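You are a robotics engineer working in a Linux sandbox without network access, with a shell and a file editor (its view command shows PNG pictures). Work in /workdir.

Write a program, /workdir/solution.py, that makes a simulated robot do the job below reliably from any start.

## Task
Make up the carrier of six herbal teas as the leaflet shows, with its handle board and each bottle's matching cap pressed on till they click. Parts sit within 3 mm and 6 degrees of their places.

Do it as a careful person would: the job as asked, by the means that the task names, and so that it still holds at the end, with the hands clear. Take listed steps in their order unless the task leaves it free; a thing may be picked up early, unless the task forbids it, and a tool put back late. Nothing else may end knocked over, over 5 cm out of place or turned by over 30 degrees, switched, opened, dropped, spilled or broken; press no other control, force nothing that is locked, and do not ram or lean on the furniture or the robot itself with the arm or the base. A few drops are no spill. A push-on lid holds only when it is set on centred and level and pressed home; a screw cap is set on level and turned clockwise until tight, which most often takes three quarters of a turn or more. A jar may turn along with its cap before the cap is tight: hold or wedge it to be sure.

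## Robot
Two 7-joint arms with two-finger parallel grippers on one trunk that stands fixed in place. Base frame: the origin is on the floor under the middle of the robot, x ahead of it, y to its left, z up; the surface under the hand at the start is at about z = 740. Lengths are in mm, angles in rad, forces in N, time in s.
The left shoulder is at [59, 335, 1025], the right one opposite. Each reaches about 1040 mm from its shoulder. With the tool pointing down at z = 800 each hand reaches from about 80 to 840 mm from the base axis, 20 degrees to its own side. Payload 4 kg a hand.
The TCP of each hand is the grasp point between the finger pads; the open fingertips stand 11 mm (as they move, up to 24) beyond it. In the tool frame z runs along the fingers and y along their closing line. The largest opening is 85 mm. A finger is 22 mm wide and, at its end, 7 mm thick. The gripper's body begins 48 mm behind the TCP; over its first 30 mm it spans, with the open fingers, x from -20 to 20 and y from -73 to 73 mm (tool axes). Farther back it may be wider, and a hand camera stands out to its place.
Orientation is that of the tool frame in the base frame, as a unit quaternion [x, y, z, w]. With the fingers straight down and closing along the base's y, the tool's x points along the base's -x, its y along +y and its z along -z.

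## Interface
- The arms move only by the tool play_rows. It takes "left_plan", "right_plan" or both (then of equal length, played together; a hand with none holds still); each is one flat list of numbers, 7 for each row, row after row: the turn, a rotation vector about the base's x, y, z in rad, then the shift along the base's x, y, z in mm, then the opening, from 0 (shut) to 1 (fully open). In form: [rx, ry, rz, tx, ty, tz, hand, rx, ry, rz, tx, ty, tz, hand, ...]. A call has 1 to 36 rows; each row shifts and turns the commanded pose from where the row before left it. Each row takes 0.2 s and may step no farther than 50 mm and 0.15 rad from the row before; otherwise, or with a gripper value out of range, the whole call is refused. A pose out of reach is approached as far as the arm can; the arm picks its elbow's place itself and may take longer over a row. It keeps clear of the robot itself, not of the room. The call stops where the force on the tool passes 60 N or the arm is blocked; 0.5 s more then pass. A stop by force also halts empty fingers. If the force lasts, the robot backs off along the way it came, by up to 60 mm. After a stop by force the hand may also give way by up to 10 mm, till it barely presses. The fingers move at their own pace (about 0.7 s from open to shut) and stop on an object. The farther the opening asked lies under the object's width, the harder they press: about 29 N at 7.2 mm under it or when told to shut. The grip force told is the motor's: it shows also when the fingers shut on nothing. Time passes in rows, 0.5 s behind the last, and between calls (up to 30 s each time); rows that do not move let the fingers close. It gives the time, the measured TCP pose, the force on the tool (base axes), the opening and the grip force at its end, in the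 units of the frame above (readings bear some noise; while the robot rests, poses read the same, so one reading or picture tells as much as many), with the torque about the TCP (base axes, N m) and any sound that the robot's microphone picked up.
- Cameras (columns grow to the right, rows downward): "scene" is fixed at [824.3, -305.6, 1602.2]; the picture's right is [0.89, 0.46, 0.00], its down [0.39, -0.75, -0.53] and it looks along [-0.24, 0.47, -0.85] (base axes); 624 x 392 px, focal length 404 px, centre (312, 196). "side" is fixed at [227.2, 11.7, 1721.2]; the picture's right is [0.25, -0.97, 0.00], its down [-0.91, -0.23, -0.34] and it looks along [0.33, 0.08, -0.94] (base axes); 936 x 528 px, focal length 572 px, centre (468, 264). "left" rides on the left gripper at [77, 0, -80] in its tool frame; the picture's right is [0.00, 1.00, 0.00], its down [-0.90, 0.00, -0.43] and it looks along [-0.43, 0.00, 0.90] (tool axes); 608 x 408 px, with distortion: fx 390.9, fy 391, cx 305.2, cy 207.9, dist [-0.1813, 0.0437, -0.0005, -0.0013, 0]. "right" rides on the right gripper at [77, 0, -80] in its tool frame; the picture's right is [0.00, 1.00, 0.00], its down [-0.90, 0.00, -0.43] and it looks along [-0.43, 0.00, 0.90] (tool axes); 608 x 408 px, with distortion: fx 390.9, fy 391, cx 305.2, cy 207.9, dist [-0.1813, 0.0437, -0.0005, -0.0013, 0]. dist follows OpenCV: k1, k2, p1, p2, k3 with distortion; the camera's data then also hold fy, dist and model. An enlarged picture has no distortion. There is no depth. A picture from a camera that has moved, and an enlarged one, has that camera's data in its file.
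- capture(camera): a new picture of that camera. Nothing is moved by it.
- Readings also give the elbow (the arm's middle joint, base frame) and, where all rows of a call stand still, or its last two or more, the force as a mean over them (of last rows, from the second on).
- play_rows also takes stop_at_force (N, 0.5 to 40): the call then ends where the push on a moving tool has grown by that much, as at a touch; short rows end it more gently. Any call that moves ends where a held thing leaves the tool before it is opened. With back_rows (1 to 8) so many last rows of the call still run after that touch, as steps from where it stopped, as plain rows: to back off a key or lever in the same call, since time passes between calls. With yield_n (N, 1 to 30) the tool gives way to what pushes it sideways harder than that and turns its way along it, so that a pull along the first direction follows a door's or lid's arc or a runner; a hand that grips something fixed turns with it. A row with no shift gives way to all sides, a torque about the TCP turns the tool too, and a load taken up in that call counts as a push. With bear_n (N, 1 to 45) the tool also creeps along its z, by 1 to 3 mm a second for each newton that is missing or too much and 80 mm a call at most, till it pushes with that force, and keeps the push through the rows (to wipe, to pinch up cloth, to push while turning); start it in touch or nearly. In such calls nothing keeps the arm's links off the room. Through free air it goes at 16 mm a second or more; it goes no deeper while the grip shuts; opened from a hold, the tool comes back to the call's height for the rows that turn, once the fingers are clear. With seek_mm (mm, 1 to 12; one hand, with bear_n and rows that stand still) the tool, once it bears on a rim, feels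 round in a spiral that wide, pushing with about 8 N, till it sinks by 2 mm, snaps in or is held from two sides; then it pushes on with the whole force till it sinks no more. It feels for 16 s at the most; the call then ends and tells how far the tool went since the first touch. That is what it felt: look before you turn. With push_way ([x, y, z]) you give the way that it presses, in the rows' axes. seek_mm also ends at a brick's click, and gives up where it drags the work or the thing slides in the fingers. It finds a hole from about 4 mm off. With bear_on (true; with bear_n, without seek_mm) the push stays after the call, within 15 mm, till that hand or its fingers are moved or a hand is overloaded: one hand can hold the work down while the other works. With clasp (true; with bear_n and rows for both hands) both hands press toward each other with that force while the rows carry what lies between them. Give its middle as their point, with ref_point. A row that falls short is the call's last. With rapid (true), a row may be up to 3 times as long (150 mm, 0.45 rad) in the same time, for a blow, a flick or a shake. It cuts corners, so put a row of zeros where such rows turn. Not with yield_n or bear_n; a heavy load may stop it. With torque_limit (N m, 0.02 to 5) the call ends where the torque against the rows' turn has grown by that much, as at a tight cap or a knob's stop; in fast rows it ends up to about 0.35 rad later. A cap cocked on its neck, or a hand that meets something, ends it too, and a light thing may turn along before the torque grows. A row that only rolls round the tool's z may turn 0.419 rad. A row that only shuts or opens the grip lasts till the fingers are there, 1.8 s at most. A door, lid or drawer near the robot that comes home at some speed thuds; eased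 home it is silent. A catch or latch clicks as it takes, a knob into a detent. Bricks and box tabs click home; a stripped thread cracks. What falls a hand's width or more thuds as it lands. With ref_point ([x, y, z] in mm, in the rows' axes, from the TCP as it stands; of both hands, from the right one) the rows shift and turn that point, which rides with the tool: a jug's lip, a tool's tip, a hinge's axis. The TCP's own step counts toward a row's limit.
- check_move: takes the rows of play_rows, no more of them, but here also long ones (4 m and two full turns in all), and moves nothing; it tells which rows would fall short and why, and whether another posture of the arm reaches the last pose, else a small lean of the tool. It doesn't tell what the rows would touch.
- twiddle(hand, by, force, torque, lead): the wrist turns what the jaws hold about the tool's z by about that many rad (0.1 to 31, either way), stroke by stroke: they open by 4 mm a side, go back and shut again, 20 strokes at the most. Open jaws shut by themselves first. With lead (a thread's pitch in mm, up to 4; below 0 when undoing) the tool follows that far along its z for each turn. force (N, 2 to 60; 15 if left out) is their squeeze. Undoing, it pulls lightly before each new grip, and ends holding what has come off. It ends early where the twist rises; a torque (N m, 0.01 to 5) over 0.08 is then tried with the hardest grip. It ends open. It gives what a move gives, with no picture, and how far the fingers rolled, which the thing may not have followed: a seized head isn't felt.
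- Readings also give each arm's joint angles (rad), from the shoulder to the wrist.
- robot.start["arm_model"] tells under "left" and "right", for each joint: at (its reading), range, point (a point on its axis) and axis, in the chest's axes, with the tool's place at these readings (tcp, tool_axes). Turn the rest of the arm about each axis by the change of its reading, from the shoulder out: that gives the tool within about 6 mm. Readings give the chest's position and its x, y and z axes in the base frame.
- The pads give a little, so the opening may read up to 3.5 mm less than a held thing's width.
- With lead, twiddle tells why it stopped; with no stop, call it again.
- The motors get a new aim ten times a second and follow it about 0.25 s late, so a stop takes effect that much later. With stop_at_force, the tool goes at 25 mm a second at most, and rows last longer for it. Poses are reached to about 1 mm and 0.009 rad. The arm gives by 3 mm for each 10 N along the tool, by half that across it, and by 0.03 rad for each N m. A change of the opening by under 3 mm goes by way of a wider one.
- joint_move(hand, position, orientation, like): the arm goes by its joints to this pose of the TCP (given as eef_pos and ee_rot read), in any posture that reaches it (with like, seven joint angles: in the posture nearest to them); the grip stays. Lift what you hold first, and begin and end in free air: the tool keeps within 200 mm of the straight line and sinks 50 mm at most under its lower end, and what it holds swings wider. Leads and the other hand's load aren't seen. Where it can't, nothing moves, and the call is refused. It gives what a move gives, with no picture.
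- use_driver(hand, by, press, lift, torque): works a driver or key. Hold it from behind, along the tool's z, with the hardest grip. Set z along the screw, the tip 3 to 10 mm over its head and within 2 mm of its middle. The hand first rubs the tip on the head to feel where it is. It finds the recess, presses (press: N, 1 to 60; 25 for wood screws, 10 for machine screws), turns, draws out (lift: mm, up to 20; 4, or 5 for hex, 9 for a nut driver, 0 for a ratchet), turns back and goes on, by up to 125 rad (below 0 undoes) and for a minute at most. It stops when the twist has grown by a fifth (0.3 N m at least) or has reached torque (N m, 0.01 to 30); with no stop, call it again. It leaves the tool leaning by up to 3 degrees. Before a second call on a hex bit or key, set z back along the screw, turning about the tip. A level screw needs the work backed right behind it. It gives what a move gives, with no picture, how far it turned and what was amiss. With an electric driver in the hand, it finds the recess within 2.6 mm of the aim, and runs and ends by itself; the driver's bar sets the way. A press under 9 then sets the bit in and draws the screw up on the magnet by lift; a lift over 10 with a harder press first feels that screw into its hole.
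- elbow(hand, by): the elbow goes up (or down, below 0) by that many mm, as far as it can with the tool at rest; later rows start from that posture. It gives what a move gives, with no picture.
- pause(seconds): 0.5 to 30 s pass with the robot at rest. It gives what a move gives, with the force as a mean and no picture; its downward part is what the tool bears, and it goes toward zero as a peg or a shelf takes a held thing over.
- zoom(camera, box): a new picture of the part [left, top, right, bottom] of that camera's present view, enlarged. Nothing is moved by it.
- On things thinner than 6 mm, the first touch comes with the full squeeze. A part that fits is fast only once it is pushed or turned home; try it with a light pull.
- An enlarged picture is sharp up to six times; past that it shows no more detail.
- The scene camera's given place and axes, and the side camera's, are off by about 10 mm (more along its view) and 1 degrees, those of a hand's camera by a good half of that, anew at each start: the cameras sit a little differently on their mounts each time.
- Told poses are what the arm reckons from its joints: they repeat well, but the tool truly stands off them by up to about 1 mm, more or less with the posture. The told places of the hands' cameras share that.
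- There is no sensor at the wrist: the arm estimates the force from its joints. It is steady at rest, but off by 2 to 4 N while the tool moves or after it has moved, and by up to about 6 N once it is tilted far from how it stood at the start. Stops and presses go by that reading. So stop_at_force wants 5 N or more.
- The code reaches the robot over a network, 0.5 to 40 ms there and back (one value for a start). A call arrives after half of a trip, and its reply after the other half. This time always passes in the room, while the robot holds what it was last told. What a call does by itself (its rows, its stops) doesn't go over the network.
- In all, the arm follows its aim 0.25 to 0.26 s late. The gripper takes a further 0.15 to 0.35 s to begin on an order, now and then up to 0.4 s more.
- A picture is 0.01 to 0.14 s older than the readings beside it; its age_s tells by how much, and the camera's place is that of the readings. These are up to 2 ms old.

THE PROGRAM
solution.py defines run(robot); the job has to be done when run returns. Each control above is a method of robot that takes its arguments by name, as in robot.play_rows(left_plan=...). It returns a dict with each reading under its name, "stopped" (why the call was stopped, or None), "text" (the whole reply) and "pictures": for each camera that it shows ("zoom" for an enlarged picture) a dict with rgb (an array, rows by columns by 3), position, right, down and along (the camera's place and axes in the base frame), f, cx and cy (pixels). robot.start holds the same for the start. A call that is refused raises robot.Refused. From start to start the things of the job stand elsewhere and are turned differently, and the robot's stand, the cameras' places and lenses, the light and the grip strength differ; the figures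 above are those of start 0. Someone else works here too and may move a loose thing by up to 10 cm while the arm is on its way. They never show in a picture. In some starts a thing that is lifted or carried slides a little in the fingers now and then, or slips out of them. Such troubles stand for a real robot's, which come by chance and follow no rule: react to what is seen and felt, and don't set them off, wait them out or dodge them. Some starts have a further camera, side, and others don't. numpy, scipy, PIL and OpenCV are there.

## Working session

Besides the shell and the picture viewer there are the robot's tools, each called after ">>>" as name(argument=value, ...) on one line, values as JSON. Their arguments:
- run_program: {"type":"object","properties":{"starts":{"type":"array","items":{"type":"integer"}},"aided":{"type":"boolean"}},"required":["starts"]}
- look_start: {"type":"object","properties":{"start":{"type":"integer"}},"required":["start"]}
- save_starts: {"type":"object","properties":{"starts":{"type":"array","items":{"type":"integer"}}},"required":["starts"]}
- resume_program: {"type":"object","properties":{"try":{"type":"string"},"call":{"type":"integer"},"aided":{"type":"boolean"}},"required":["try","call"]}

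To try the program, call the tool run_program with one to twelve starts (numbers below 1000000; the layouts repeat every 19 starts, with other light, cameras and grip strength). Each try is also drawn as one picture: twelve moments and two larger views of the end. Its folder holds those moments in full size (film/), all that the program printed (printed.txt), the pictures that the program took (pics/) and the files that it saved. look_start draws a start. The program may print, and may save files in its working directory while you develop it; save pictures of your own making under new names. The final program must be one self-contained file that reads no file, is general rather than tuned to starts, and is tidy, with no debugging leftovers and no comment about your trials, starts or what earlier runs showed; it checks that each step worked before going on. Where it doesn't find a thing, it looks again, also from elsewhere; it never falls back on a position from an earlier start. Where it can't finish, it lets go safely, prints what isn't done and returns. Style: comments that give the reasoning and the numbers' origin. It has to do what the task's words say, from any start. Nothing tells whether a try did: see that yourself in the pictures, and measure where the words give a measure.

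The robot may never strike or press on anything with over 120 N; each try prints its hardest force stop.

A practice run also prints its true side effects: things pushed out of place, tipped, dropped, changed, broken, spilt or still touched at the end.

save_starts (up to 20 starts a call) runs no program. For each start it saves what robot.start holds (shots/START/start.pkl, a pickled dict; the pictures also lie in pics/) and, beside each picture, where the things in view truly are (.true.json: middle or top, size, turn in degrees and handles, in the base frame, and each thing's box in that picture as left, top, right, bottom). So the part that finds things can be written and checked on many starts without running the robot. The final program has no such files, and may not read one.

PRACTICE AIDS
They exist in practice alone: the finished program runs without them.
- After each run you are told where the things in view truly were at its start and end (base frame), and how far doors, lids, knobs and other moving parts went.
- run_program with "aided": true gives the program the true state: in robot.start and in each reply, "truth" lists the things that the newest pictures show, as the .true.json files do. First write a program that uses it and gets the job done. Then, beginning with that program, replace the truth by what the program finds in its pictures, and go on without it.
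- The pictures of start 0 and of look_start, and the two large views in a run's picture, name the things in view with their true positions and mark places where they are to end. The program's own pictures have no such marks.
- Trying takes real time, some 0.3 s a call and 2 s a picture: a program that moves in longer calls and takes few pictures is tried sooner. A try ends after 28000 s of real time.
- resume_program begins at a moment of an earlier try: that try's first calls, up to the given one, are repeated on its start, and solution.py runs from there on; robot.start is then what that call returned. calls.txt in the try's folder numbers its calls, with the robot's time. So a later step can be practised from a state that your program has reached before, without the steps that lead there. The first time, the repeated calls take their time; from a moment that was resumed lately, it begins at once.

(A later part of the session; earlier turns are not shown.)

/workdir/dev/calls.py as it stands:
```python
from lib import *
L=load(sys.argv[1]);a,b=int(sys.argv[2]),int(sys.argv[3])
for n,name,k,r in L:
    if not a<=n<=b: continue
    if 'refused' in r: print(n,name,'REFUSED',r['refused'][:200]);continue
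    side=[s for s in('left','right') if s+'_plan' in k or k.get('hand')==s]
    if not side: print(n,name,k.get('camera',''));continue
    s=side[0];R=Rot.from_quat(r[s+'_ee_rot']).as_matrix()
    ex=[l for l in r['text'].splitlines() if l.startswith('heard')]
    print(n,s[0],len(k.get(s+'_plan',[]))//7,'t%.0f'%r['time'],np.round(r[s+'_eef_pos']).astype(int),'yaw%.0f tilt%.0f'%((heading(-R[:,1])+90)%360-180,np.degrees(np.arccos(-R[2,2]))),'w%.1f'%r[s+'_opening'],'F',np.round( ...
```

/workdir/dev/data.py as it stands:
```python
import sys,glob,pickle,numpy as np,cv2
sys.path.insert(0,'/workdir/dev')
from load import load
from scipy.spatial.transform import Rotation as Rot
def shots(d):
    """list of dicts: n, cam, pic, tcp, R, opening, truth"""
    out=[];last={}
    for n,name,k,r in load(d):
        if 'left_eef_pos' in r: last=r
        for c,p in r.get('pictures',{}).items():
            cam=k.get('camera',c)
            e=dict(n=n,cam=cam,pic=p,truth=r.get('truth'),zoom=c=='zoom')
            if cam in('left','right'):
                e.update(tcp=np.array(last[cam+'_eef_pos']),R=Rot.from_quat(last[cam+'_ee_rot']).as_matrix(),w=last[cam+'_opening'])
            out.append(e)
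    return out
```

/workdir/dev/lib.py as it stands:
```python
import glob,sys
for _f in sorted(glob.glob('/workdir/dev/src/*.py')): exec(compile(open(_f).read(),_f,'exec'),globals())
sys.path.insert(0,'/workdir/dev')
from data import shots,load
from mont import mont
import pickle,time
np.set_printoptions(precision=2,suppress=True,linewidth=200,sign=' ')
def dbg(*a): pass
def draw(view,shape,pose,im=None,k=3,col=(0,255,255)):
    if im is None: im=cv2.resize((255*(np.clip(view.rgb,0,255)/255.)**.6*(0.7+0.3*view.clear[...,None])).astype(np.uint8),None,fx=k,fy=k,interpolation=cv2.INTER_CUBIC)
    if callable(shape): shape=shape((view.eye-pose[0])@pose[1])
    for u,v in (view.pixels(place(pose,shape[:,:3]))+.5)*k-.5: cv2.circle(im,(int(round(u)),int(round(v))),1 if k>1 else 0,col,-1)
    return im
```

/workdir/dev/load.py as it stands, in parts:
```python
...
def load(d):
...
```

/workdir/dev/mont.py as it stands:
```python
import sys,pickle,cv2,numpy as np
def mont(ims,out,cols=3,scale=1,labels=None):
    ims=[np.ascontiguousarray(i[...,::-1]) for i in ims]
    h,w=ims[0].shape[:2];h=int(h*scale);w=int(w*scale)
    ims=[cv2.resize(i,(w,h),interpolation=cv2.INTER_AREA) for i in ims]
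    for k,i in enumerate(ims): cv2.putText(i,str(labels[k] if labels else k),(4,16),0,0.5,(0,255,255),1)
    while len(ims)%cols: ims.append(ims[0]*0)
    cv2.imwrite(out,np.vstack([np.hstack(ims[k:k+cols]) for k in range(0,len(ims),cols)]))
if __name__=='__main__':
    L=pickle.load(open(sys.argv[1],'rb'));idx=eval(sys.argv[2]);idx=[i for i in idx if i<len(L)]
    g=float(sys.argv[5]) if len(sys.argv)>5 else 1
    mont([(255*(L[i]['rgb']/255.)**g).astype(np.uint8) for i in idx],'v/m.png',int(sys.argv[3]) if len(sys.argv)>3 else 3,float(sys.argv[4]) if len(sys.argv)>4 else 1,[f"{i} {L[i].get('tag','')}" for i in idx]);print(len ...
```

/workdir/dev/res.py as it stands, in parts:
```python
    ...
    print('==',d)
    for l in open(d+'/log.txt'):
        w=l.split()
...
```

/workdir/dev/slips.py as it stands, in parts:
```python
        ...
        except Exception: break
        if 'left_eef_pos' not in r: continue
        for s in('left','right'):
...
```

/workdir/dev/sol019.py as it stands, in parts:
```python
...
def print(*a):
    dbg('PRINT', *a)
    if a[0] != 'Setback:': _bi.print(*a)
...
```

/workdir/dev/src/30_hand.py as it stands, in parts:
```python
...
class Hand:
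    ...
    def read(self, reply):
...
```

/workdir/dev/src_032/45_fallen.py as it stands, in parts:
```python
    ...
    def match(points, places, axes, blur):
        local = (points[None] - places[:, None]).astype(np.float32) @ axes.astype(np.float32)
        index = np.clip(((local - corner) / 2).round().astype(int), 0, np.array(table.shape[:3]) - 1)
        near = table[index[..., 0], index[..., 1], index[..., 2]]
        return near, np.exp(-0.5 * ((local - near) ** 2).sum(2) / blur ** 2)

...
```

>>> run_program(starts=[0,2,3,4,5,6,9,10,11,12], aided=true)

```text
start 0: the program ran to its end; ended at 324 s after 165 calls; force stops 0; side effects: none; picture: runs/033_start0/film.png
truly, at the start (base frame, mm): wooden bottle carrier middle [632.0, 126.0, 771.0], turned -95.0 degrees; short divider middle [749.0, -35.0, 777.0], turned 0.0 degrees; short divider middle [749.0, -75.0, 777.0], turned 0.0 degrees; yellow tea bottle middle [445.0, 190.0, 802.0], turned -4.0 degrees; yellow tea bottle middle [739.0, 405.0, 802.0], turned 34.0 degrees; red tea bottle middle [720.0, 289.0, 802.0], turned 9.0 degrees; red tea bottle middle [521.0, 288.0, 802.0], turned 50.0 degrees; green tea bottle middle [630.0, 303.0, 802.0], turned -11.0 degrees; green tea bottle middle [506.0, 373.0, 802.0], turned 14.0 degrees; handle board middle [749.0, -115.0, 829.0], turned 0.0 degrees; yellow bottle cap middle [575.0, -34.0, 747.0], turned 62.0 degrees; yellow bottle cap middle [444.0, -34.0, 747.0], turned 71.0 degrees; red bottle cap middle [503.0, -118.0, 747.0], turned 108.0 degrees; red bottle cap middle [514.0, -30.0, 747.0], turned 90.0 degrees; green bottle cap middle [626.0, -198.0, 747.0], turned 119.0 degrees; green bottle cap middle [599.0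, -121.0, 747.0], turned 93.0 degrees
truly, at the end (base frame, mm): wooden bottle carrier middle [632.0, 126.0, 771.0], turned -95.0 degrees; short divider middle [749.0, -35.0, 777.0], turned 0.0 degrees; short divider middle [749.0, -75.0, 777.0], turned 0.0 degrees; yellow tea bottle middle [445.0, 190.0, 802.0], turned -4.0 degrees; yellow tea bottle middle [739.0, 405.0, 802.0], turned 34.0 degrees; red tea bottle middle [720.0, 289.0, 802.0], turned 9.0 degrees; red tea bottle middle [419.0, -111.0, 802.0], turned 137.0 degrees; green tea bottle middle [630.0, 303.0, 802.0], turned -11.0 degrees; green tea bottle middle [508.0, 373.0, 802.0], turned 9.0 degrees; handle board middle [749.0, -115.0, 829.0], turned 0.0 degrees; yellow bottle cap middle [575.0, -34.0, 747.0], turned 62.0 degrees; yellow bottle cap middle [444.0, -34.0, 747.0], turned 71.0 degrees; red bottle cap middle [503.0, -118.0, 747.0], turned 108.0 degrees; red bottle cap middle [514.0, -30.0, 747.0], turned 90.0 degrees; green bottle cap middle [626.0, -198.0, 747.0], turned 119.0 degrees; green bottle cap middle [599.0, -121.0, 747.0], turned 93.0 degrees
missing []

start 2: the program ran to its end; ended at 363 s after 189 calls; force stops 0; side effects: none; picture: runs/033_start2/film.png
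truly, at the start (base frame, mm): wooden bottle carrier middle [650.0, 115.0, 771.0], turned -83.0 degrees; short divider middle [749.0, -35.0, 777.0], turned 0.0 degrees; short divider middle [749.0, -75.0, 777.0], turned 0.0 degrees; yellow tea bottle middle [483.0, 255.0, 802.0], turned -5.0 degrees; yellow tea bottle middle [751.0, 410.0, 802.0], turned 55.0 degrees; red tea bottle middle [721.0, 323.0, 802.0], turned 9.0 degrees; red tea bottle middle [643.0, 386.0, 802.0], turned 6.0 degrees; green tea bottle middle [554.0, 278.0, 802.0], turned -5.0 degrees; green tea bottle middle [476.0, 331.0, 802.0], turned 0.0 degrees; handle board middle [749.0, -115.0, 829.0], turned 0.0 degrees; yellow bottle cap middle [600.0, -34.0, 747.0], turned 95.0 degrees; yellow bottle cap middle [435.0, -178.0, 747.0], turned 66.0 degrees; red bottle cap middle [410.0, -11.0, 747.0], turned 74.0 degrees; red bottle cap middle [505.0, 44.0, 747.0], turned 58.0 degrees; green bottle cap middle [552.0, -186.0, 747.0], turned 98.0 degrees; green bottle cap middle [474.0, -36.0, 747.0], turned 102.0 degrees
truly, at the end (base frame, mm): wooden bottle carrier middle [650.0, 115.0, 771.0], turned -83.0 degrees; short divider middle [749.0, -35.0, 777.0], turned 0.0 degrees; short divider middle [749.0, -75.0, 777.0], turned 0.0 degrees; yellow tea bottle middle [465.0, -111.0, 802.0], turned -147.0 degrees; yellow tea bottle middle [751.0, 410.0, 802.0], turned 55.0 degrees; red tea bottle middle [721.0, 323.0, 802.0], turned 9.0 degrees; red tea bottle middle [643.0, 386.0, 802.0], turned 6.0 degrees; green tea bottle middle [554.0, 278.0, 802.0], turned -5.0 degrees; green tea bottle middle [478.0, 330.0, 802.0], turned 2.0 degrees; handle board middle [749.0, -115.0, 829.0],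 turned 0.0 degrees; yellow bottle cap middle [600.0, -34.0, 747.0], turned 95.0 degrees; yellow bottle cap middle [435.0, -178.0, 747.0], turned 66.0 degrees; red bottle cap middle [410.0, -11.0, 747.0], turned 74.0 degrees; red bottle cap middle [505.0, 44.0, 747.0], turned 58.0 degrees; green bottle cap middle [552.0, -186.0, 747.0], turned 98.0 degrees; green bottle cap middle [474.0, -36.0, 747.0], turned 102.0 degrees
missing []

start 3: the program ran to its end; ended at 495 s after 251 calls; force stops 0; side effects: none; picture: runs/033_start3/film.png
truly, at the start (base frame, mm): wooden bottle carrier middle [671.0, 121.0, 771.0], turned -102.0 degrees; short divider middle [749.0, -35.0, 777.0], turned 0.0 degrees; short divider middle [749.0, -75.0, 777.0], turned 0.0 degrees; yellow tea bottle middle [460.0, 211.0, 802.0], turned -3.0 degrees; yellow tea bottle middle [804.0, 373.0, 802.0], turned 43.0 degrees; red tea bottle middle [710.0, 314.0, 802.0], turned 27.0 degrees; red tea bottle middle [609.0, 375.0, 802.0], turned -5.0 degrees; green tea bottle middle [535.0, 173.0, 802.0], turned 19.0 degrees; green tea bottle middle [538.0, 290.0, 802.0], turned 15.0 degrees; handle board middle [749.0, -115.0, 829.0], turned 0.0 degrees; yellow bottle cap middle [467.0, 60.0, 747.0], turned 115.0 degrees; yellow bottle cap middle [436.0, -117.0, 747.0], turned 91.0 degrees; red bottle cap middle [410.0, -50.0, 747.0], turned 52.0 degrees; red bottle cap middle [546.0, -23.0, 747.0], turned 91.0 degrees; green bottle cap middle [514.0, -181.0, 747.0], turned 124.0 degrees; green bottle cap middle [588.0, -136.0, 747.0], turned 92.0 degrees
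truly, at the end (base frame, mm): wooden bottle carrier middle [671.0, 121.0, 771.0], turned -102.0 degrees; short divider middle [749.0, -35.0, 777.0], turned 0.0 degrees; short divider middle [749.0, -75.0, 777.0], turned 0.0 degrees; yellow tea bottle middle [510.0, -94.0, 802.0], turned 151.0 degrees; yellow tea bottle middle [804.0, 373.0, 802.0], turned 43.0 degrees; red tea bottle middle [710.0, 314.0, 802.0], turned 27.0 degrees; red tea bottle middle [609.0, 375.0, 802.0], turned -5.0 degrees; green tea bottle middle [535.0, 173.0, 802.0], turned 19.0 degrees; green tea bottle middle [418.0, -199.0, 802.0], turned 136.0 degrees; handle board middle [749.0, -115.0, 829.0], turned 0.0 degrees; yellow bottle cap middle [467.0, 60.0, 747.0], turned 115.0 degrees; yellow bottle cap middle [436.0, -117.0, 747.0], turned 91.0 degrees; red bottle cap middle [410.0, -50.0, 747.0], turned 52.0 degrees; red bottle cap middle [546.0, -23.0, 747.0], turned 91.0 degrees; green bottle cap middle [514.0, -181.0, 747.0], turned 124.0 degrees; green bottle cap middle [588.0, -136.0, 747.0], turned 92.0 degrees
missing []

start 4: the program ran to its end; ended at 558 s after 277 calls; force stops 0; side effects: none; picture: runs/033_start4/film.png
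truly, at the start (base frame, mm): wooden bottle carrier middle [631.0, 123.0, 771.0], turned -82.0 degrees; short divider middle [749.0, -35.0, 777.0], turned 0.0 degrees; short divider middle [749.0, -75.0, 777.0], turned 0.0 degrees; yellow tea bottle middle [470.0, 278.0, 802.0], turned -62.0 degrees; yellow tea bottle middle [727.0, 390.0, 802.0], turned 59.0 degrees; red tea bottle middle [703.0, 290.0, 802.0], turned 46.0 degrees; red tea bottle middle [642.0, 429.0, 802.0], turned 17.0 degrees; green tea bottle middle [571.0, 303.0, 802.0], turned 1.0 degrees; green tea bottle middle [450.0, 366.0, 802.0], turned -38.0 degrees; handle board middle [753.0, -115.0, 829.0], turned 0.0 degrees; yellow bottle cap middle [476.0, 48.0, 747.0], turned 77.0 degrees; yellow bottle cap middle [457.0, -190.0, 747.0], turned 105.0 degrees; red bottle cap middle [505.0, -89.0, 747.0], turned 97.0 degrees; red bottle cap middle [574.0, -27.0, 747.0], turned 73.0 degrees; green bottle cap middle [598.0, -167.0, 747.0], turned 81.0 degrees; green bottle cap middle [624.0, -105.0, 747.0], turned 79.0 degrees
truly, at the end (base frame, mm): wooden bottle carrier middle [631.0, 123.0, 771.0], turned -82.0 degrees; short divider middle [749.0, -35.0, 777.0], turned 0.0 degrees; short divider middle [749.0, -75.0, 777.0], turned 0.0 degrees; yellow tea bottle middle [421.0, 100.0, 802.0], turned -59.0 degrees; yellow tea bottle middle [727.0, 390.0, 802.0], turned 59.0 degrees; red tea bottle middle [703.0, 290.0, 802.0], turned 46.0 degrees; red tea bottle middle [642.0, 429.0, 802.0], turned 17.0 degrees; green tea bottle middle [420.0, -100.0, 802.0], turned -10.0 degrees; green tea bottle middle [450.0, 366.0, 802.0], turned -38.0 degrees; handle board middle [753.0, -115.0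, 829.0], turned 0.0 degrees; yellow bottle cap middle [476.0, 48.0, 747.0], turned 77.0 degrees; yellow bottle cap middle [457.0, -190.0, 747.0], turned 105.0 degrees; red bottle cap middle [505.0, -89.0, 747.0], turned 97.0 degrees; red bottle cap middle [574.0, -27.0, 747.0], turned 73.0 degrees; green bottle cap middle [598.0, -167.0, 747.0], turned 81.0 degrees; green bottle cap middle [624.0, -105.0, 747.0], turned 79.0 degrees
missing []

start 5: the program ran to its end; ended at 433 s after 229 calls; force stops 0; side effects: none; picture: runs/033_start5/film.png
truly, at the start (base frame, mm): wooden bottle carrier middle [609.0, 114.0, 771.0], turned -101.0 degrees; short divider middle [749.0, -35.0, 777.0], turned 0.0 degrees; short divider middle [749.0, -75.0, 777.0], turned 0.0 degrees; yellow tea bottle middle [432.0, 223.0, 802.0], turned -28.0 degrees; yellow tea bottle middle [793.0, 385.0, 802.0], turned 47.0 degrees; red tea bottle middle [744.0, 226.0, 802.0], turned 40.0 degrees; red tea bottle middle [636.0, 423.0, 802.0], turned 20.0 degrees; green tea bottle middle [611.0, 275.0, 802.0], turned -21.0 degrees; green tea bottle middle [500.0, 323.0, 802.0], turned -30.0 degrees; handle board middle [749.0, -115.0, 829.0], turned 0.0 degrees; yellow bottle cap middle [483.0, 61.0, 747.0], turned 99.0 degrees; yellow bottle cap middle [449.0, -103.0, 747.0], turned 62.0 degrees; red bottle cap middle [599.0, -43.0, 747.0], turned 103.0 degrees; red bottle cap middle [448.0, -14.0, 747.0], turned 101.0 degrees; green bottle cap middle [515.0, -45.0, 747.0], turned 106.0 degrees; green bottle cap middle [607.0, -137.0, 747.0], turned 119.0 degrees
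truly, at the end (base frame, mm): wooden bottle carrier middle [609.0, 114.0, 771.0], turned -101.0 degrees; short divider middle [749.0, -35.0, 777.0], turned 0.0 degrees; short divider middle [749.0, -75.0, 777.0], turned 0.0 degrees; yellow tea bottle middle [432.0, 223.0, 802.0], turned -28.0 degrees; yellow tea bottle middle [793.0, 385.0, 802.0], turned 47.0 degrees; red tea bottle middle [522.0, -126.0, 802.0], turned 156.0 degrees; red tea bottle middle [636.0, 423.0, 802.0], turned 20.0 degrees; green tea bottle middle [611.0, 275.0, 802.0], turned -21.0 degrees; green tea bottle middle [500.0, 323.0, 802.0], turned -35.0 degrees; handle board middle [749.0, -115.0, 829.0], turned 0.0 degrees; yellow bottle cap middle [483.0, 61.0, 747.0], turned 99.0 degrees; yellow bottle cap middle [449.0, -103.0, 747.0], turned 62.0 degrees; red bottle cap middle [599.0, -43.0, 747.0], turned 103.0 degrees; red bottle cap middle [448.0, -14.0, 747.0], turned 101.0 degrees; green bottle cap middle [515.0, -45.0, 747.0], turned 106.0 degrees; green bottle cap middle [607.0, -137.0, 747.0], turned 119.0 degrees
missing []

start 6: the program ran to its end; ended at 284 s after 149 calls; force stops 0; side effects: none; picture: runs/033_start6/film.png
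truly, at the start (base frame, mm): wooden bottle carrier middle [685.0, 117.0, 771.0], turned -98.0 degrees; short divider middle [749.0, -35.0, 777.0], turned 0.0 degrees; short divider middle [749.0, -75.0, 777.0], turned 0.0 degrees; yellow tea bottle middle [452.0, 229.0, 802.0], turned -73.0 degrees; yellow tea bottle middle [725.0, 406.0, 802.0], turned 51.0 degrees; red tea bottle middle [723.0, 288.0, 802.0], turned 39.0 degrees; red tea bottle middle [629.0, 420.0, 802.0], turned 48.0 degrees; green tea bottle middle [550.0, 247.0, 802.0], turned -16.0 degrees; green tea bottle middle [470.0, 361.0, 802.0], turned -40.0 degrees; handle board middle [749.0, -115.0, 829.0], turned 0.0 degrees; yellow bottle cap middle [647.0, -39.0, 747.0], turned 97.0 degrees; yellow bottle cap middle [420.0, -42.0, 747.0], turned 111.0 degrees; red bottle cap middle [517.0, -115.0, 747.0], turned 74.0 degrees; red bottle cap middle [547.0, 25.0, 747.0], turned 89.0 degrees; green bottle cap middle [688.0, -196.0, 747.0], turned 95.0 degrees; green bottle cap middle [613.0, -144.0, 747.0], turned 126.0 degrees
truly, at the end (base frame, mm): wooden bottle carrier middle [685.0, 116.0, 771.0], turned -98.0 degrees; short divider middle [749.0, -35.0, 777.0], turned 0.0 degrees; short divider middle [749.0, -75.0, 777.0], turned 0.0 degrees; yellow tea bottle middle [452.0, 229.0, 802.0], turned -73.0 degrees; yellow tea bottle middle [725.0, 406.0, 802.0], turned 51.0 degrees; red tea bottle middle [435.0, -126.0, 802.0], turned 53.0 degrees; red tea bottle middle [629.0, 420.0, 802.0], turned 48.0 degrees; green tea bottle middle [551.0, 246.0, 802.0], turned -7.0 degrees; green tea bottle middle [470.0, 361.0, 802.0], turned -40.0 degrees; handle board middle [749.0, -115.0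, 829.0], turned 0.0 degrees; yellow bottle cap middle [647.0, -39.0, 747.0], turned 97.0 degrees; yellow bottle cap middle [420.0, -42.0, 747.0], turned 111.0 degrees; red bottle cap middle [517.0, -115.0, 747.0], turned 74.0 degrees; red bottle cap middle [547.0, 25.0, 747.0], turned 89.0 degrees; green bottle cap middle [688.0, -196.0, 747.0], turned 95.0 degrees; green bottle cap middle [613.0, -144.0, 747.0], turned 126.0 degrees
missing []

start 9: the program ran to its end; ended at 358 s after 184 calls; force stops 0; side effects: none; picture: runs/033_start9/film.png
truly, at the start (base frame, mm): wooden bottle carrier middle [654.0, 121.0, 771.0], turned -102.0 degrees; short divider middle [749.0, -35.0, 777.0], turned 0.0 degrees; short divider middle [749.0, -75.0, 777.0], turned 0.0 degrees; yellow tea bottle middle [534.0, 288.0, 802.0], turned -62.0 degrees; yellow tea bottle middle [725.0, 415.0, 802.0], turned 64.0 degrees; red tea bottle middle [713.0, 333.0, 802.0], turned 13.0 degrees; red tea bottle middle [623.0, 366.0, 802.0], turned 32.0 degrees; green tea bottle middle [615.0, 283.0, 802.0], turned 0.0 degrees; green tea bottle middle [448.0, 353.0, 802.0], turned 1.0 degrees; handle board middle [749.0, -115.0, 829.0], turned 0.0 degrees; yellow bottle cap middle [631.0, -39.0, 747.0], turned 66.0 degrees; yellow bottle cap middle [435.0, -177.0, 747.0], turned 74.0 degrees; red bottle cap middle [439.0, -27.0, 747.0], turned 103.0 degrees; red bottle cap middle [531.0, -22.0, 747.0], turned 94.0 degrees; green bottle cap middle [522.0, -164.0, 747.0], turned 76.0 degrees; green bottle cap middle [614.0, -123.0, 747.0], turned 75.0 degrees
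truly, at the end (base frame, mm): wooden bottle carrier middle [654.0, 121.0, 771.0], turned -102.0 degrees; short divider middle [749.0, -35.0, 777.0], turned 0.0 degrees; short divider middle [749.0, -75.0, 777.0], turned 0.0 degrees; yellow tea bottle middle [534.0, 288.0, 802.0], turned -62.0 degrees; yellow tea bottle middle [725.0, 415.0, 802.0], turned 64.0 degrees; red tea bottle middle [713.0, 334.0, 802.0], turned 14.0 degrees; red tea bottle middle [621.0, 366.0, 802.0], turned 36.0 degrees; green tea bottle middle [479.0, -95.0, 802.0], turned 71.0 degrees; green tea bottle middle [448.0, 353.0, 802.0], turned 1.0 degrees; handle board middle [749.0, -115.0, 829.0], turned 0.0 degrees; yellow bottle cap middle [631.0, -39.0, 747.0], turned 66.0 degrees; yellow bottle cap middle [435.0, -177.0, 747.0], turned 74.0 degrees; red bottle cap middle [439.0, -27.0, 747.0], turned 103.0 degrees; red bottle cap middle [531.0, -22.0, 747.0], turned 94.0 degrees; green bottle cap middle [522.0, -164.0, 747.0], turned 76.0 degrees; green bottle cap middle [614.0, -123.0, 747.0], turned 75.0 degrees
missing []

start 10: the program ran to its end; ended at 521 s after 255 calls; force stops 0; side effects: none; picture: runs/033_start10/film.png
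truly, at the start (base frame, mm): wooden bottle carrier middle [698.0, 109.0, 771.0], turned -88.0 degrees; short divider middle [749.0, -35.0, 777.0], turned 0.0 degrees; short divider middle [749.0, -75.0, 777.0], turned 0.0 degrees; yellow tea bottle middle [452.0, 231.0, 802.0], turned -30.0 degrees; yellow tea bottle middle [741.0, 386.0, 802.0], turned 40.0 degrees; red tea bottle middle [738.0, 276.0, 802.0], turned 49.0 degrees; red tea bottle middle [616.0, 367.0, 802.0], turned 21.0 degrees; green tea bottle middle [539.0, 195.0, 802.0], turned 22.0 degrees; green tea bottle middle [439.0, 334.0, 802.0], turned -19.0 degrees; handle board middle [749.0, -115.0, 829.0], turned 0.0 degrees; yellow bottle cap middle [597.0, -40.0, 747.0], turned 100.0 degrees; yellow bottle cap middle [524.0, -155.0, 747.0], turned 88.0 degrees; red bottle cap middle [593.0, 18.0, 747.0], turned 94.0 degrees; red bottle cap middle [514.0, 31.0, 747.0], turned 67.0 degrees; green bottle cap middle [695.0, -167.0, 747.0], turned 125.0 degrees; green bottle cap middle [526.0, -42.0, 747.0], turned 77.0 degrees
truly, at the end (base frame, mm): wooden bottle carrier middle [699.0, 109.0, 771.0], turned -89.0 degrees; short divider middle [749.0, -35.0, 777.0], turned 0.0 degrees; short divider middle [749.0, -75.0, 777.0], turned 0.0 degrees; yellow tea bottle middle [452.0, 231.0, 802.0], turned -30.0 degrees; yellow tea bottle middle [740.0, 386.0, 802.0], turned 40.0 degrees; red tea bottle middle [448.0, 71.0, 802.0], turned -119.0 degrees; red tea bottle middle [616.0, 367.0, 802.0], turned 21.0 degrees; green tea bottle middle [462.0, -98.0, 802.0], turned -179.0 degrees; green tea bottle middle [439.0, 334.0, 802.0], turned -19.0 degrees; handle board middle [749.0, -115.0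, 829.0], turned 0.0 degrees; yellow bottle cap middle [597.0, -40.0, 747.0], turned 100.0 degrees; yellow bottle cap middle [524.0, -155.0, 747.0], turned 88.0 degrees; red bottle cap middle [593.0, 18.0, 747.0], turned 94.0 degrees; red bottle cap middle [514.0, 31.0, 747.0], turned 67.0 degrees; green bottle cap middle [695.0, -167.0, 747.0], turned 125.0 degrees; green bottle cap middle [526.0, -42.0, 747.0], turned 77.0 degrees
missing []

start 11: the program ran to its end; ended at 766 s after 366 calls; force stops 0; side effects: none; picture: runs/033_start11/film.png
truly, at the start (base frame, mm): wooden bottle carrier middle [678.0, 111.0, 771.0], turned -84.0 degrees; short divider middle [749.0, -35.0, 777.0], turned 0.0 degrees; short divider middle [749.0, -75.0, 777.0], turned 0.0 degrees; yellow tea bottle middle [541.0, 242.0, 802.0], turned -69.0 degrees; yellow tea bottle middle [743.0, 407.0, 802.0], turned 51.0 degrees; red tea bottle middle [718.0, 306.0, 802.0], turned 47.0 degrees; red tea bottle middle [666.0, 384.0, 802.0], turned 0.0 degrees; green tea bottle middle [633.0, 282.0, 802.0], turned -3.0 degrees; green tea bottle middle [576.0, 372.0, 802.0], turned 5.0 degrees; handle board middle [749.0, -115.0, 829.0], turned 0.0 degrees; yellow bottle cap middle [608.0, -42.0, 747.0], turned 79.0 degrees; yellow bottle cap middle [431.0, -168.0, 747.0], turned 61.0 degrees; red bottle cap middle [454.0, 14.0, 747.0], turned 108.0 degrees; red bottle cap middle [422.0, 87.0, 747.0], turned 63.0 degrees; green bottle cap middle [660.0, -178.0, 747.0], turned 56.0 degrees; green bottle cap middle [480.0, -77.0, 747.0], turned 117.0 degrees
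truly, at the end (base frame, mm): wooden bottle carrier middle [678.0, 111.0, 771.0], turned -84.0 degrees; short divider middle [749.0, -35.0, 777.0], turned 0.0 degrees; short divider middle [749.0, -75.0, 777.0], turned 0.0 degrees; yellow tea bottle middle [514.0, -157.0, 802.0], turned 157.0 degrees; yellow tea bottle middle [743.0, 407.0, 802.0], turned 51.0 degrees; red tea bottle middle [466.0, 250.0, 802.0], turned -43.0 degrees; red tea bottle middle [639.0, 355.0, 765.0], turned -51.0 degrees; green tea bottle middle [633.0, 281.0, 802.0], turned -2.0 degrees; green tea bottle middle [576.0, 372.0, 802.0], turned 5.0 degrees; handle board middle [749.0, -115.0, 829.0], turned 0.0 degrees; yellow bottle cap middle [608.0, -42.0, 747.0], turned 79.0 degrees; yellow bottle cap middle [431.0, -168.0, 747.0], turned 61.0 degrees; red bottle cap middle [454.0, 14.0, 747.0], turned 108.0 degrees; red bottle cap middle [422.0, 87.0, 747.0], turned 63.0 degrees; green bottle cap middle [660.0, -178.0, 747.0], turned 56.0 degrees; green bottle cap middle [480.0, -77.0, 747.0], turned 117.0 degrees
missing [('bottle', 'red')]

start 12: the program ran to its end; ended at 528 s after 260 calls; force stops 0; side effects: none; picture: runs/033_start12/film.png
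truly, at the start (base frame, mm): wooden bottle carrier middle [617.0, 123.0, 771.0], turned -96.0 degrees; short divider middle [749.0, -35.0, 777.0], turned 0.0 degrees; short divider middle [749.0, -75.0, 777.0], turned 0.0 degrees; yellow tea bottle middle [437.0, 228.0, 802.0], turned -52.0 degrees; yellow tea bottle middle [723.0, 395.0, 802.0], turned 28.0 degrees; red tea bottle middle [744.0, 243.0, 802.0], turned 57.0 degrees; red tea bottle middle [622.0, 394.0, 802.0], turned 21.0 degrees; green tea bottle middle [659.0, 310.0, 802.0], turned 14.0 degrees; green tea bottle middle [499.0, 388.0, 802.0], turned -46.0 degrees; handle board middle [749.0, -115.0, 829.0], turned 0.0 degrees; yellow bottle cap middle [498.0, 66.0, 747.0], turned 107.0 degrees; yellow bottle cap middle [444.0, -63.0, 747.0], turned 86.0 degrees; red bottle cap middle [583.0, -35.0, 747.0], turned 56.0 degrees; red bottle cap middle [508.0, -77.0, 747.0], turned 105.0 degrees; green bottle cap middle [612.0, -215.0, 747.0], turned 73.0 degrees; green bottle cap middle [619.0, -135.0, 747.0], turned 75.0 degrees
truly, at the end (base frame, mm): wooden bottle carrier middle [617.0, 123.0, 771.0], turned -96.0 degrees; short divider middle [749.0, -35.0, 777.0], turned 0.0 degrees; short divider middle [749.0, -75.0, 777.0], turned 0.0 degrees; yellow tea bottle middle [420.0, 11.0, 802.0], turned 139.0 degrees; yellow tea bottle middle [723.0, 395.0, 802.0], turned 28.0 degrees; red tea bottle middle [463.0, -140.0, 802.0], turned -72.0 degrees; red tea bottle middle [622.0, 394.0, 802.0], turned 21.0 degrees; green tea bottle middle [659.0, 310.0, 802.0], turned 14.0 degrees; green tea bottle middle [501.0, 395.0, 802.0], turned -47.0 degrees; handle board middle [749.0, -115.0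, 829.0], turned 0.0 degrees; yellow bottle cap middle [498.0, 66.0, 747.0], turned 107.0 degrees; yellow bottle cap middle [444.0, -63.0, 747.0], turned 86.0 degrees; red bottle cap middle [583.0, -35.0, 747.0], turned 56.0 degrees; red bottle cap middle [508.0, -77.0, 747.0], turned 105.0 degrees; green bottle cap middle [612.0, -215.0, 747.0], turned 73.0 degrees; green bottle cap middle [619.0, -135.0, 747.0], turned 75.0 degrees
missing []
```

```bash
cd /workdir/dev && cat > t_sw2.py <<'E'
from lib import *
import re
for d in sorted(glob.glob('/workdir/runs/033_*')):
    log=open(d+'/log.txt').read().splitlines();L=load(d);print('==',d[-8:])
    for l in log:
        m=re.match(r'\[(\d+)\] (\w+)',l)
        if not m: continue
        n,w=int(m[1]),m[2]
        if w in('ROUND','RESCUE','DRAW') or 'Setback' in l and 'slipped' not in l: print('  ',l[:90])
        if w in('review','stood'):
            r=L[n][3]
            T=[t for t in r.get('truth') or [] if 'tea bottle' in t['name'] and (t['centre'][2]>812 or w=='stood' and abs(t['centre'][2]-802)<12 and t['tilt']>0)]
            print('  ',re.sub(' +',' ',l)[:100],'| truth tilt',[t['tilt'] for t in T])
E
python t_sw2.py
```

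```text
== 3_start0
   [21] ROUND 0 red
   [83] RESCUE left [ 0.  0. 58.] 50.6 tilt 11 handover
   [95] review red bottle 0.65 [0. 0. 0.] [ 0. -0. 0.] | truth tilt [46]
   [109] review red bottle 0.83 [0. 0. 0.] [0. 0. 0.] | truth tilt [1]
   [114] stood -0.6 | truth tilt [1]
   [138] ROUND 1 green
== _start10
   [22] ROUND 0 green
   [84] RESCUE left [ 0.  0. 58.] 50.6 tilt 6 handover
   [98] review green bottle 0.68 [0. 0. 0.] [-0. 0. 0.] | truth tilt [45]
   [110] review green bottle 0.80 [ 2.31 -0.03 -1.5 ] [-0.68 2.76 0.03] | truth tilt [3]
   [114] stood 1.8 | truth tilt [1]
   [137] ROUND 1 red
   [198] RESCUE left [ 0.  0. 25.] 50.6 tilt 13 handover
   [215] review red bottle 0.66 [-0.59 0.9 3.51] [ 0.01 -3.79 0.02] | truth tilt [55]
   [228] review red bottle 0.84 [0. 0. 0.] [-0. -0. -0.] | truth tilt [0]
   [232] stood 0.4 | truth tilt []
== _start11
   [20] ROUND 0 yellow
   [83] RESCUE left [ 0.  0. 58.] 50.6 tilt 8 handover
   [95] review yellow bottle 0.72 [-1.65 -0.73 3.5 ] [-0.03 -0.83 0.01] | truth tilt [45]
   [107] review yellow bottle 0.78 [0. 0. 0.] [0. 0. 0.] | truth tilt [0]
   [111] stood 0.1 | truth tilt []
   [134] ROUND 1 red
   [197] RESCUE left [  0.   0. 118.] 31 tilt 47 
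   [204] PRINT Setback: the fingers missed the red bottle
   [249] RESCUE left [  0.   0. 118.] 31 tilt 55 
   [256] PRINT Setback: the fingers missed the red bottle
   [298] RESCUE left [  0.   0. 118.] 31 tilt 44 
   [305] PRINT Setback: the fingers missed the red bottle
   [347] RESCUE left [  0.   0. 118.] 31 tilt 0 
   [357] review red bottle 0.85 [0. 0. 0.] [ 0. -0. -0.] | truth tilt [0]
   [361] stood 2.6 | truth tilt []
== _start12
   [20] ROUND 0 red
   [82] RESCUE left [  0.   0. 119.] 31 tilt 15 handover
   [96] review red bottle 0.42 [-1.59 -0.23 1.33] [ 0.2 35.83 0.65] | truth tilt [41]
   [101] review red bottle 0.50 [-4.46 -0.5 -6.44] [ 0.36 22.94 0.36] | truth tilt [27]
   [106] review red bottle 0.78 [-3.4 -0.06 -2.39] [0.63 1.3 0.39] | truth tilt [7]
   [120] stood 1.2 | truth tilt [1]
   [124] PRINT Setback: the arm fell short
   [142] ROUND 1 yellow
   [207] RESCUE left [ 0.  0. 72.] 50.6 tilt 7 handover
   [220] review yellow bottle 0.63 [0. 0. 0.] [0. 0. 0.] | truth tilt [46]
   [232] review yellow bottle 0.84 [0. 0. 0.] [-0. -0. 0.] | truth tilt [1]
   [236] stood -0.8 | truth tilt []
== 3_start2
   [23] ROUND 0 yellow
   [85] RESCUE left [ 0.  0. 58.] 50.6 tilt 4 handover
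   [97] review yellow bottle 0.69 [-1.75 -0.66 2.7 ] [-0.03 0.91 0.09] | truth tilt [46]
   [109] review yellow bottle 0.79 [0. 0. 0.] [-0. -0. 0.] | truth tilt [1]
   [113] stood 1.0 | truth tilt []
   [149] ROUND 1 green
== 3_start3
   [21] ROUND 0 yellow
   [85] RESCUE left [ 0.  0. 72.] 50.6 tilt 46 
   [99] stood 1.6 | truth tilt []
   [123] ROUND 1 green
   [184] RESCUE left [ 0.  0. 58.] 50.6 tilt 1 handover
   [198] review green bottle 0.76 [0. 0. 0.] [ 0. 0. -0.] | truth tilt [47]
   [210] review green bottle 0.90 [0. 0. 0.] [-0. 0. 0.] | truth tilt [0]
   [214] stood 1.2 | truth tilt []
== 3_start4
   [23] ROUND 0 green
   [111] RESCUE left [ 0.  0. 58.] 50.6 tilt 13 handover
   [124] review green bottle 0.70 [0. 0. 0.] [-0. -0. -0.] | truth tilt [49]
   [136] review green bottle 0.55 [-0.61 -0.62 3.14] [-0.65 -3.75 -0.02] | truth tilt [3]
   [140] stood -1.0 | truth tilt [4]
   [163] ROUND 1 yellow
   [224] RESCUE left [ 0.  0. 58.] 50.6 tilt 2 handover
   [236] review yellow bottle 0.59 [2.6 0.71 1.58] [0.02 0.74 0.16] | truth tilt [48]
   [248] review yellow bottle 0.78 [0. 0. 0.] [ 0. 0. -0.] | truth tilt [1]
   [253] stood 1.1 | truth tilt []
== 3_start5
   [21] ROUND 0 red
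   [85] RESCUE left [ 0.  0. 58.] 50.6 tilt 16 handover
   [148] RESCUE left [ 0.  0. 58.] 50.6 tilt 19 handover
   [163] review red bottle 0.55 [-0.44 -0.02 5.47] [-0.08 0.6 0.43] | truth tilt [53]
   [175] review red bottle 0.74 [-1.71 -0.04 1.26] [-0.7 30.44 0.18] | truth tilt [30]
   [179] stood 1.2 | truth tilt [1]
   [202] ROUND 1 green
== 3_start6
   [20] ROUND 0 red
   [70] RESCUE left [ 0.  0. 25.] 50.6 tilt 28 handover
   [83] review red bottle 0.60 [-5.73 0.08 1.58] [ 0.05 -2.22 -0.2 ] | truth tilt [53]
   [95] review red bottle 0.79 [0. 0. 0.] [-0. 0. 0.] | truth tilt [0]
   [99] stood 2.1 | truth tilt []
   [122] ROUND 1 green
== 3_start9
   [33] ROUND 0 green
   [94] RESCUE left [  0.   0. 119.] 31 tilt 22 handover
   [108] review green bottle 0.60 [-3.37 -0.03 3.41] [0.02 3.73 0.74] | truth tilt [35]
   [122] stood -0.0 | truth tilt [1]
   [157] ROUND 1 red
```

```bash
cd /workdir/dev && grep -nE "^\[(1[3-9][0-9]|2[0-9][0-9]|3[0-6][0-9])\]" ../runs/033_start11/log.txt | grep -v survey | cut -d: -f2- | cut -c1-150; python - <<'E'
from lib import *
L=load('/workdir/runs/033_start11');last=None
for n,nm,k,r in L[134:]:
    T=[(t['centre'],t['tilt']) for t in r.get('truth') or [] if 'red tea' in t['name']]
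    if len(T)==2 and T!=last and (last is None or max(np.abs(np.subtract(a[0],b[0])).max() for a,b in zip(T,last))>3): print(n,T,np.round(r.get('left_eef_pos',0)),r.get('left_opening'));last=T
E
python calls.py ../runs/033_start12 119 127 q | cut -c1-250
```

```text
[134] carrier? [(array([677.92, 111.58, 740.63]), np.float64(0.92)), (array([681.3 ,  79.49, 740.58]), np.float64(0.48)), (array([677.91, 111.58, 740.
[134] divider? [(array([748.33, -34.23, 745.19]), np.float64(0.88)), (array([748.4 , -74.14, 745.5 ]), np.float64(0.94)), (array([748.41, -74.14, 745.
[134] handle? [(array([ 748.42, -113.89,  745.68]), np.float64(0.76)), (array([ 748.42, -113.9 ,  745.65]), np.float64(0.77))]
[134] ROUND 1 red
[134] take red bottle [666.01 383.98 741.38] cost 3.5 yaw 0 put -2 tilt 6
[136] spot red bottle [665.76 383.88 740.75] [-0.25 -0.09 -0.62] 1.00
[138] settle red bottle [-0.11  0.35 -0.1 ] 1.00
[142] settle red bottle [0.21 0.33 0.29] 0.98
[143] DROP red bottle 5 12 [ 664.11  384.9  1056.69]
[143] PRINT Setback: the red bottle has slipped out
[161] carrier? [(array([677.94, 111.84, 740.4 ]), np.float64(0.87)), (array([681.37,  79.67, 738.9 ]), np.float64(0.48)), (array([677.93, 111.84, 740.
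[161] divider? [(array([748.02, -73.51, 745.77]), np.float64(0.9)), (array([748.61, -33.9 , 745.06]), np.float64(0.88)), (array([748.04, -73.52, 745.7
[161] handle? [(array([ 748.4 , -113.51,  745.45]), np.float64(0.8)), (array([ 748.41, -113.54,  745.41]), np.float64(0.8))]
[166] elbow  [ 260.1  230.9 1382. ] [0.487, 0.553, 0.412, 1.306, -0.155, 0.77, -0.112]
[169] elbow  [ 260.2  114.9 1326.1] [0.843, 0.764, 0.52, 0.944, -0.082, 1.005, -0.517]
[175] carrier? [(array([677.82, 111.73, 740.41]), np.float64(0.9)), (array([675.09, 137.54, 739.62]), np.float64(0.53)), (array([677.82, 111.74, 740.4
[175] divider? [(array([748.09, -73.72, 745.25]), np.float64(0.89)), (array([748.46, -33.97, 744.77]), np.float64(0.91)), (array([748.1 , -73.73, 745.
[175] handle? [(array([ 748.53, -113.61,  745.23]), np.float64(0.71)), (array([ 748.54, -113.61,  745.22]), np.float64(0.71))]
[186] seek bottle [664.11 384.9 ] 0.66 [610.89 336.2  765.41]
[197] FOUND red bottle 0.66 [610.82 336.1  765.14] tilt 91
[197] RESCUE left [  0.   0. 118.] 31 tilt 47 
[200] close_on red bottle [ 1.17 -0.22  0.47] 0.65
[202] felt False -1.1
[204] PRINT Setback: the fingers missed the red bottle
[215] elbow  [ 241.   182.  1374.1] [0.712, 0.583, 0.417, 1.185, -0.063, 1.011, -0.382]
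[223] carrier? [(array([677.68, 111.8 , 739.83]), np.float64(0.68)), (array([681.11,  79.6 , 739.72]), np.float64(0.36)), (array([677.68, 111.8 , 739.
[223] divider? [(array([748.55, -34.62, 742.65]), np.float64(0.81)), (array([748.37, -74.79, 742.89]), np.float64(0.89)), (array([748.56, -34.62, 742.
[223] handle? [(array([ 748.65, -114.86,  743.6 ]), np.float64(0.68)), (array([ 748.7 , -114.89,  743.57]), np.float64(0.68))]
[226] elbow  [ 206.  303. 1419.] [0.229, 0.353, 0.527, 1.506, -0.293, 1.04, 0.353]
[229] elbow  [ 258.1  213.1 1377.1] [0.56, 0.571, 0.541, 1.304, -0.269, 0.789, -0.035]
[232] elbow  [ 260.9  118.9 1328. ] [0.831, 0.759, 0.48, 0.949, -0.045, 0.998, -0.538]
[238] carrier? [(array([677.72, 111.73, 739.95]), np.float64(0.78)), (array([674.87, 138.27, 739.91]), np.float64(0.44)), (array([677.72, 111.73, 739.
[238] divider? [(array([748.53, -34.11, 744.22]), np.float64(0.76)), (array([748.23, -74.1 , 744.31]), np.float64(0.83)), (array([748.23, -74.11, 744.
[238] handle? [(array([ 749.09, -113.97,  744.51]), np.float64(0.62)), (array([ 748.87, -114.18,  744.21]), np.float64(0.63))]
[249] seek bottle [611.99 335.88] 0.62 [620.5  341.2  765.77]
[249] FOUND red bottle 0.62 [620.5  341.2  765.77] tilt 91
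[249] RESCUE left [  0.   0. 118.] 31 tilt 55 
[252] close_on red bottle [-0.3  -1.41 -0.03] 0.67
[254] felt False -1.3
[256] PRINT Setback: the fingers missed the red bottle
[267] elbow  [ 240.1  180.  1374.2] [0.719, 0.585, 0.431, 1.189, -0.077, 1.004, -0.374]
[275] carrier? [(array([678.1 , 112.  , 739.31]), np.float64(0.88)), (array([681.54,  79.96, 738.96]), np.float64(0.51)), (array([678.1 , 112.  , 739.
[275] divider? [(array([748.42, -73.86, 744.14]), np.float64(0.97)), (array([748.38, -33.86, 743.97]), np.float64(0.91)), (array([748.38, -33.85, 743.
[275] handle? [(array([ 748.68, -113.98,  744.09]), np.float64(0.78)), (array([ 748.69, -113.98,  744.09]), np.float64(0.78))]
[287] carrier? [(array([678.09, 111.72, 739.46]), np.float64(0.86)), (array([675.2 , 139.02, 739.36]), np.float64(0.53)), (array([678.09, 111.72, 739.
[287] divider? [(array([748.6 , -74.18, 745.15]), np.float64(0.85)), (array([748.44, -34.27, 744.97]), np.float64(0.85)), (array([748.59, -74.18, 745.
[287] handle? [(array([ 748.75, -114.05,  744.08]), np.float64(0.71)), (array([ 748.76, -114.06,  744.09]), np.float64(0.71))]
[298] seek bottle [620.2  339.79] 0.60 [631.39 344.51 765.74]
[298] FOUND red bottle 0.60 [631.39 344.51 765.74] tilt 90
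[298] RESCUE left [  0.   0. 118.] 31 tilt 44 
[301] close_on red bottle [ 2.21  0.56 -1.15] 0.57
[303] felt False -0.3
[305] PRINT Setback: the fingers missed the red bottle
[323] carrier? [(array([677.92, 111.69, 740.39]), np.float64(0.94)), (array([681.36,  79.64, 739.73]), np.float64(0.51)), (array([677.92, 111.69, 740.
[323] divider? [(array([748.43, -73.85, 745.33]), np.float64(0.94)), (array([748.47, -33.93, 745.07]), np.float64(0.94)), (array([748.43, -73.85, 745.
[323] handle? [(array([ 748.68, -113.82,  745.05]), np.float64(0.82)), (array([ 748.69, -113.82,  745.06]), np.float64(0.84))]
[328] elbow  [ 260.   224.  1380.1] [0.513, 0.56, 0.452, 1.302, -0.188, 0.775, -0.093]
[336] carrier? [(array([677.86, 111.56, 740.24]), np.float64(0.91)), (array([675.08, 137.76, 739.8 ]), np.float64(0.54)), (array([677.86, 111.56, 740.
[336] divider? [(array([748.29, -74.3 , 744.39]), np.float64(0.91)), (array([748.36, -34.27, 744.28]), np.float64(0.9)), (array([748.3 , -74.31, 744.3
[336] handle? [(array([ 748.84, -114.1 ,  744.79]), np.float64(0.74)), (array([ 748.84, -114.11,  744.78]), np.float64(0.73))]
[347] seek bottle [633.6  345.06] 0.67 [638.55 355.28 764.43]
[347] FOUND red bottle 0.67 [638.55 355.28 764.43] tilt 90
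[347] RESCUE left [  0.   0. 118.] 31 tilt 0 
[350] close_on red bottle [0.42 0.34 1.4 ] 0.71
[352] felt False -0.4
[357] review red bottle 0.85 [0. 0. 0.] [ 0. -0. -0.]
[357] set_down red bottle [465. 250. 740.] -89.99999999999999
[361] stood 2.6
[366] PRINT missing [('bottle', 'red')]
134 [([718.0, 306.0, 802.0], 0), ([666.0, 384.0, 802.0], 0)] 0 None
143 [([718.0, 306.0, 802.0], 0), ([611.0, 336.0, 765.0], 90)] [  664.   384.  1056.] 0.0
204 [([718.0, 306.0, 802.0], 0), ([621.0, 340.0, 765.0], 90)] [ 557.  280.  784.] 0.0
256 [([718.0, 306.0, 802.0], 0), ([631.0, 344.0, 765.0], 90)] [ 560.  290.  779.] 0.0
305 [([718.0, 306.0, 802.0], 0), ([640.0, 354.0, 765.0], 90)] [ 569.  303.  785.] 0.0
355 [([718.0, 306.0, 827.0], 0), ([639.0, 355.0, 765.0], 90)] [ 718.  306.  905.] 30.4
356 [([465.0, 250.0, 993.0], 0), ([639.0, 355.0, 765.0], 90)] [  466.   250.  1071.] 30.4
359 [([465.0, 250.0, 860.0], 0), ([639.0, 355.0, 765.0], 90)] [ 465.  250.  938.] 30.4
360 [([465.0, 250.0, 828.0], 0), ([639.0, 355.0, 765.0], 90)] [ 465.  250.  906.] 30.4
361 [([466.0, 250.0, 802.0], 0), ([639.0, 355.0, 765.0], 90)] [ 466.  250.  880.] 30.4
119 r 3 t256 [ 475 -134  824] yaw30 tilt44 w50.0 F [-1  0 -2] elb [ 421 -180 1180] q [ 0.4  1.2 -0.2  0.8  0.2  1.9 -0. ] 
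120 r 23 t260 [ 475 -134  798] yaw30 tilt44 w50.0 F [-1  2 -1] elb [ 426 -177 1165] q [ 0.4  1.2 -0.2  0.8  0.2  1.9 -0. ] stopped in row 19 (right hand): the force on the tool changed by as mu
121 r 1 t261 [ 476 -133  798] yaw30 tilt44 w50.0 F [-1  1 -1] elb [ 426 -176 1164] q [ 0.4  1.2 -0.2  0.8  0.2  1.9 -0. ] 
122 r 2 t262 [ 476 -133  798] yaw30 tilt44 w53.6 F [-2  2 -1] elb [ 426 -176 1164] q [ 0.4  1.2 -0.2  0.8  0.2  1.9 -0. ] 
123 r 2 t263 [ 476 -133  798] yaw30 tilt44 w70.8 F [-1  3 -1] elb [ 426 -176 1164] q [ 0.4  1.2 -0.2  0.8  0.2  1.9 -0. ] 
124 r 13 t265 [ 504 -117  831] yaw30 tilt44 w70.8 F [-3  1  0] elb [ 421 -148 1142] q [ 0.5  1.3  0.   0.6  0.   2.1  0.1] 
125 l 2 t266 [  340   350  1089] yaw-0 tilt0 w60.0 F [ 0  0 -1] elb [   28   340  1444] q [ 0.1 -0.1  0.2  1.8  0.   1.4  0.1] 
126 l 2 t267 [  339   350  1119] yaw-0 tilt0 w60.0 F [ 1 -1 -1] elb [   24   341  1444] q [ 0.1 -0.1  0.2  1.7  0.   1.5  0.1] 
127 r 2 t269 [ 504 -117  831] yaw30 tilt44 w85.2 F [-2  1 -2] elb [ 421 -149 1144] q [ 0.5  1.3  0.   0.6  0.   2.   0.1] 
```

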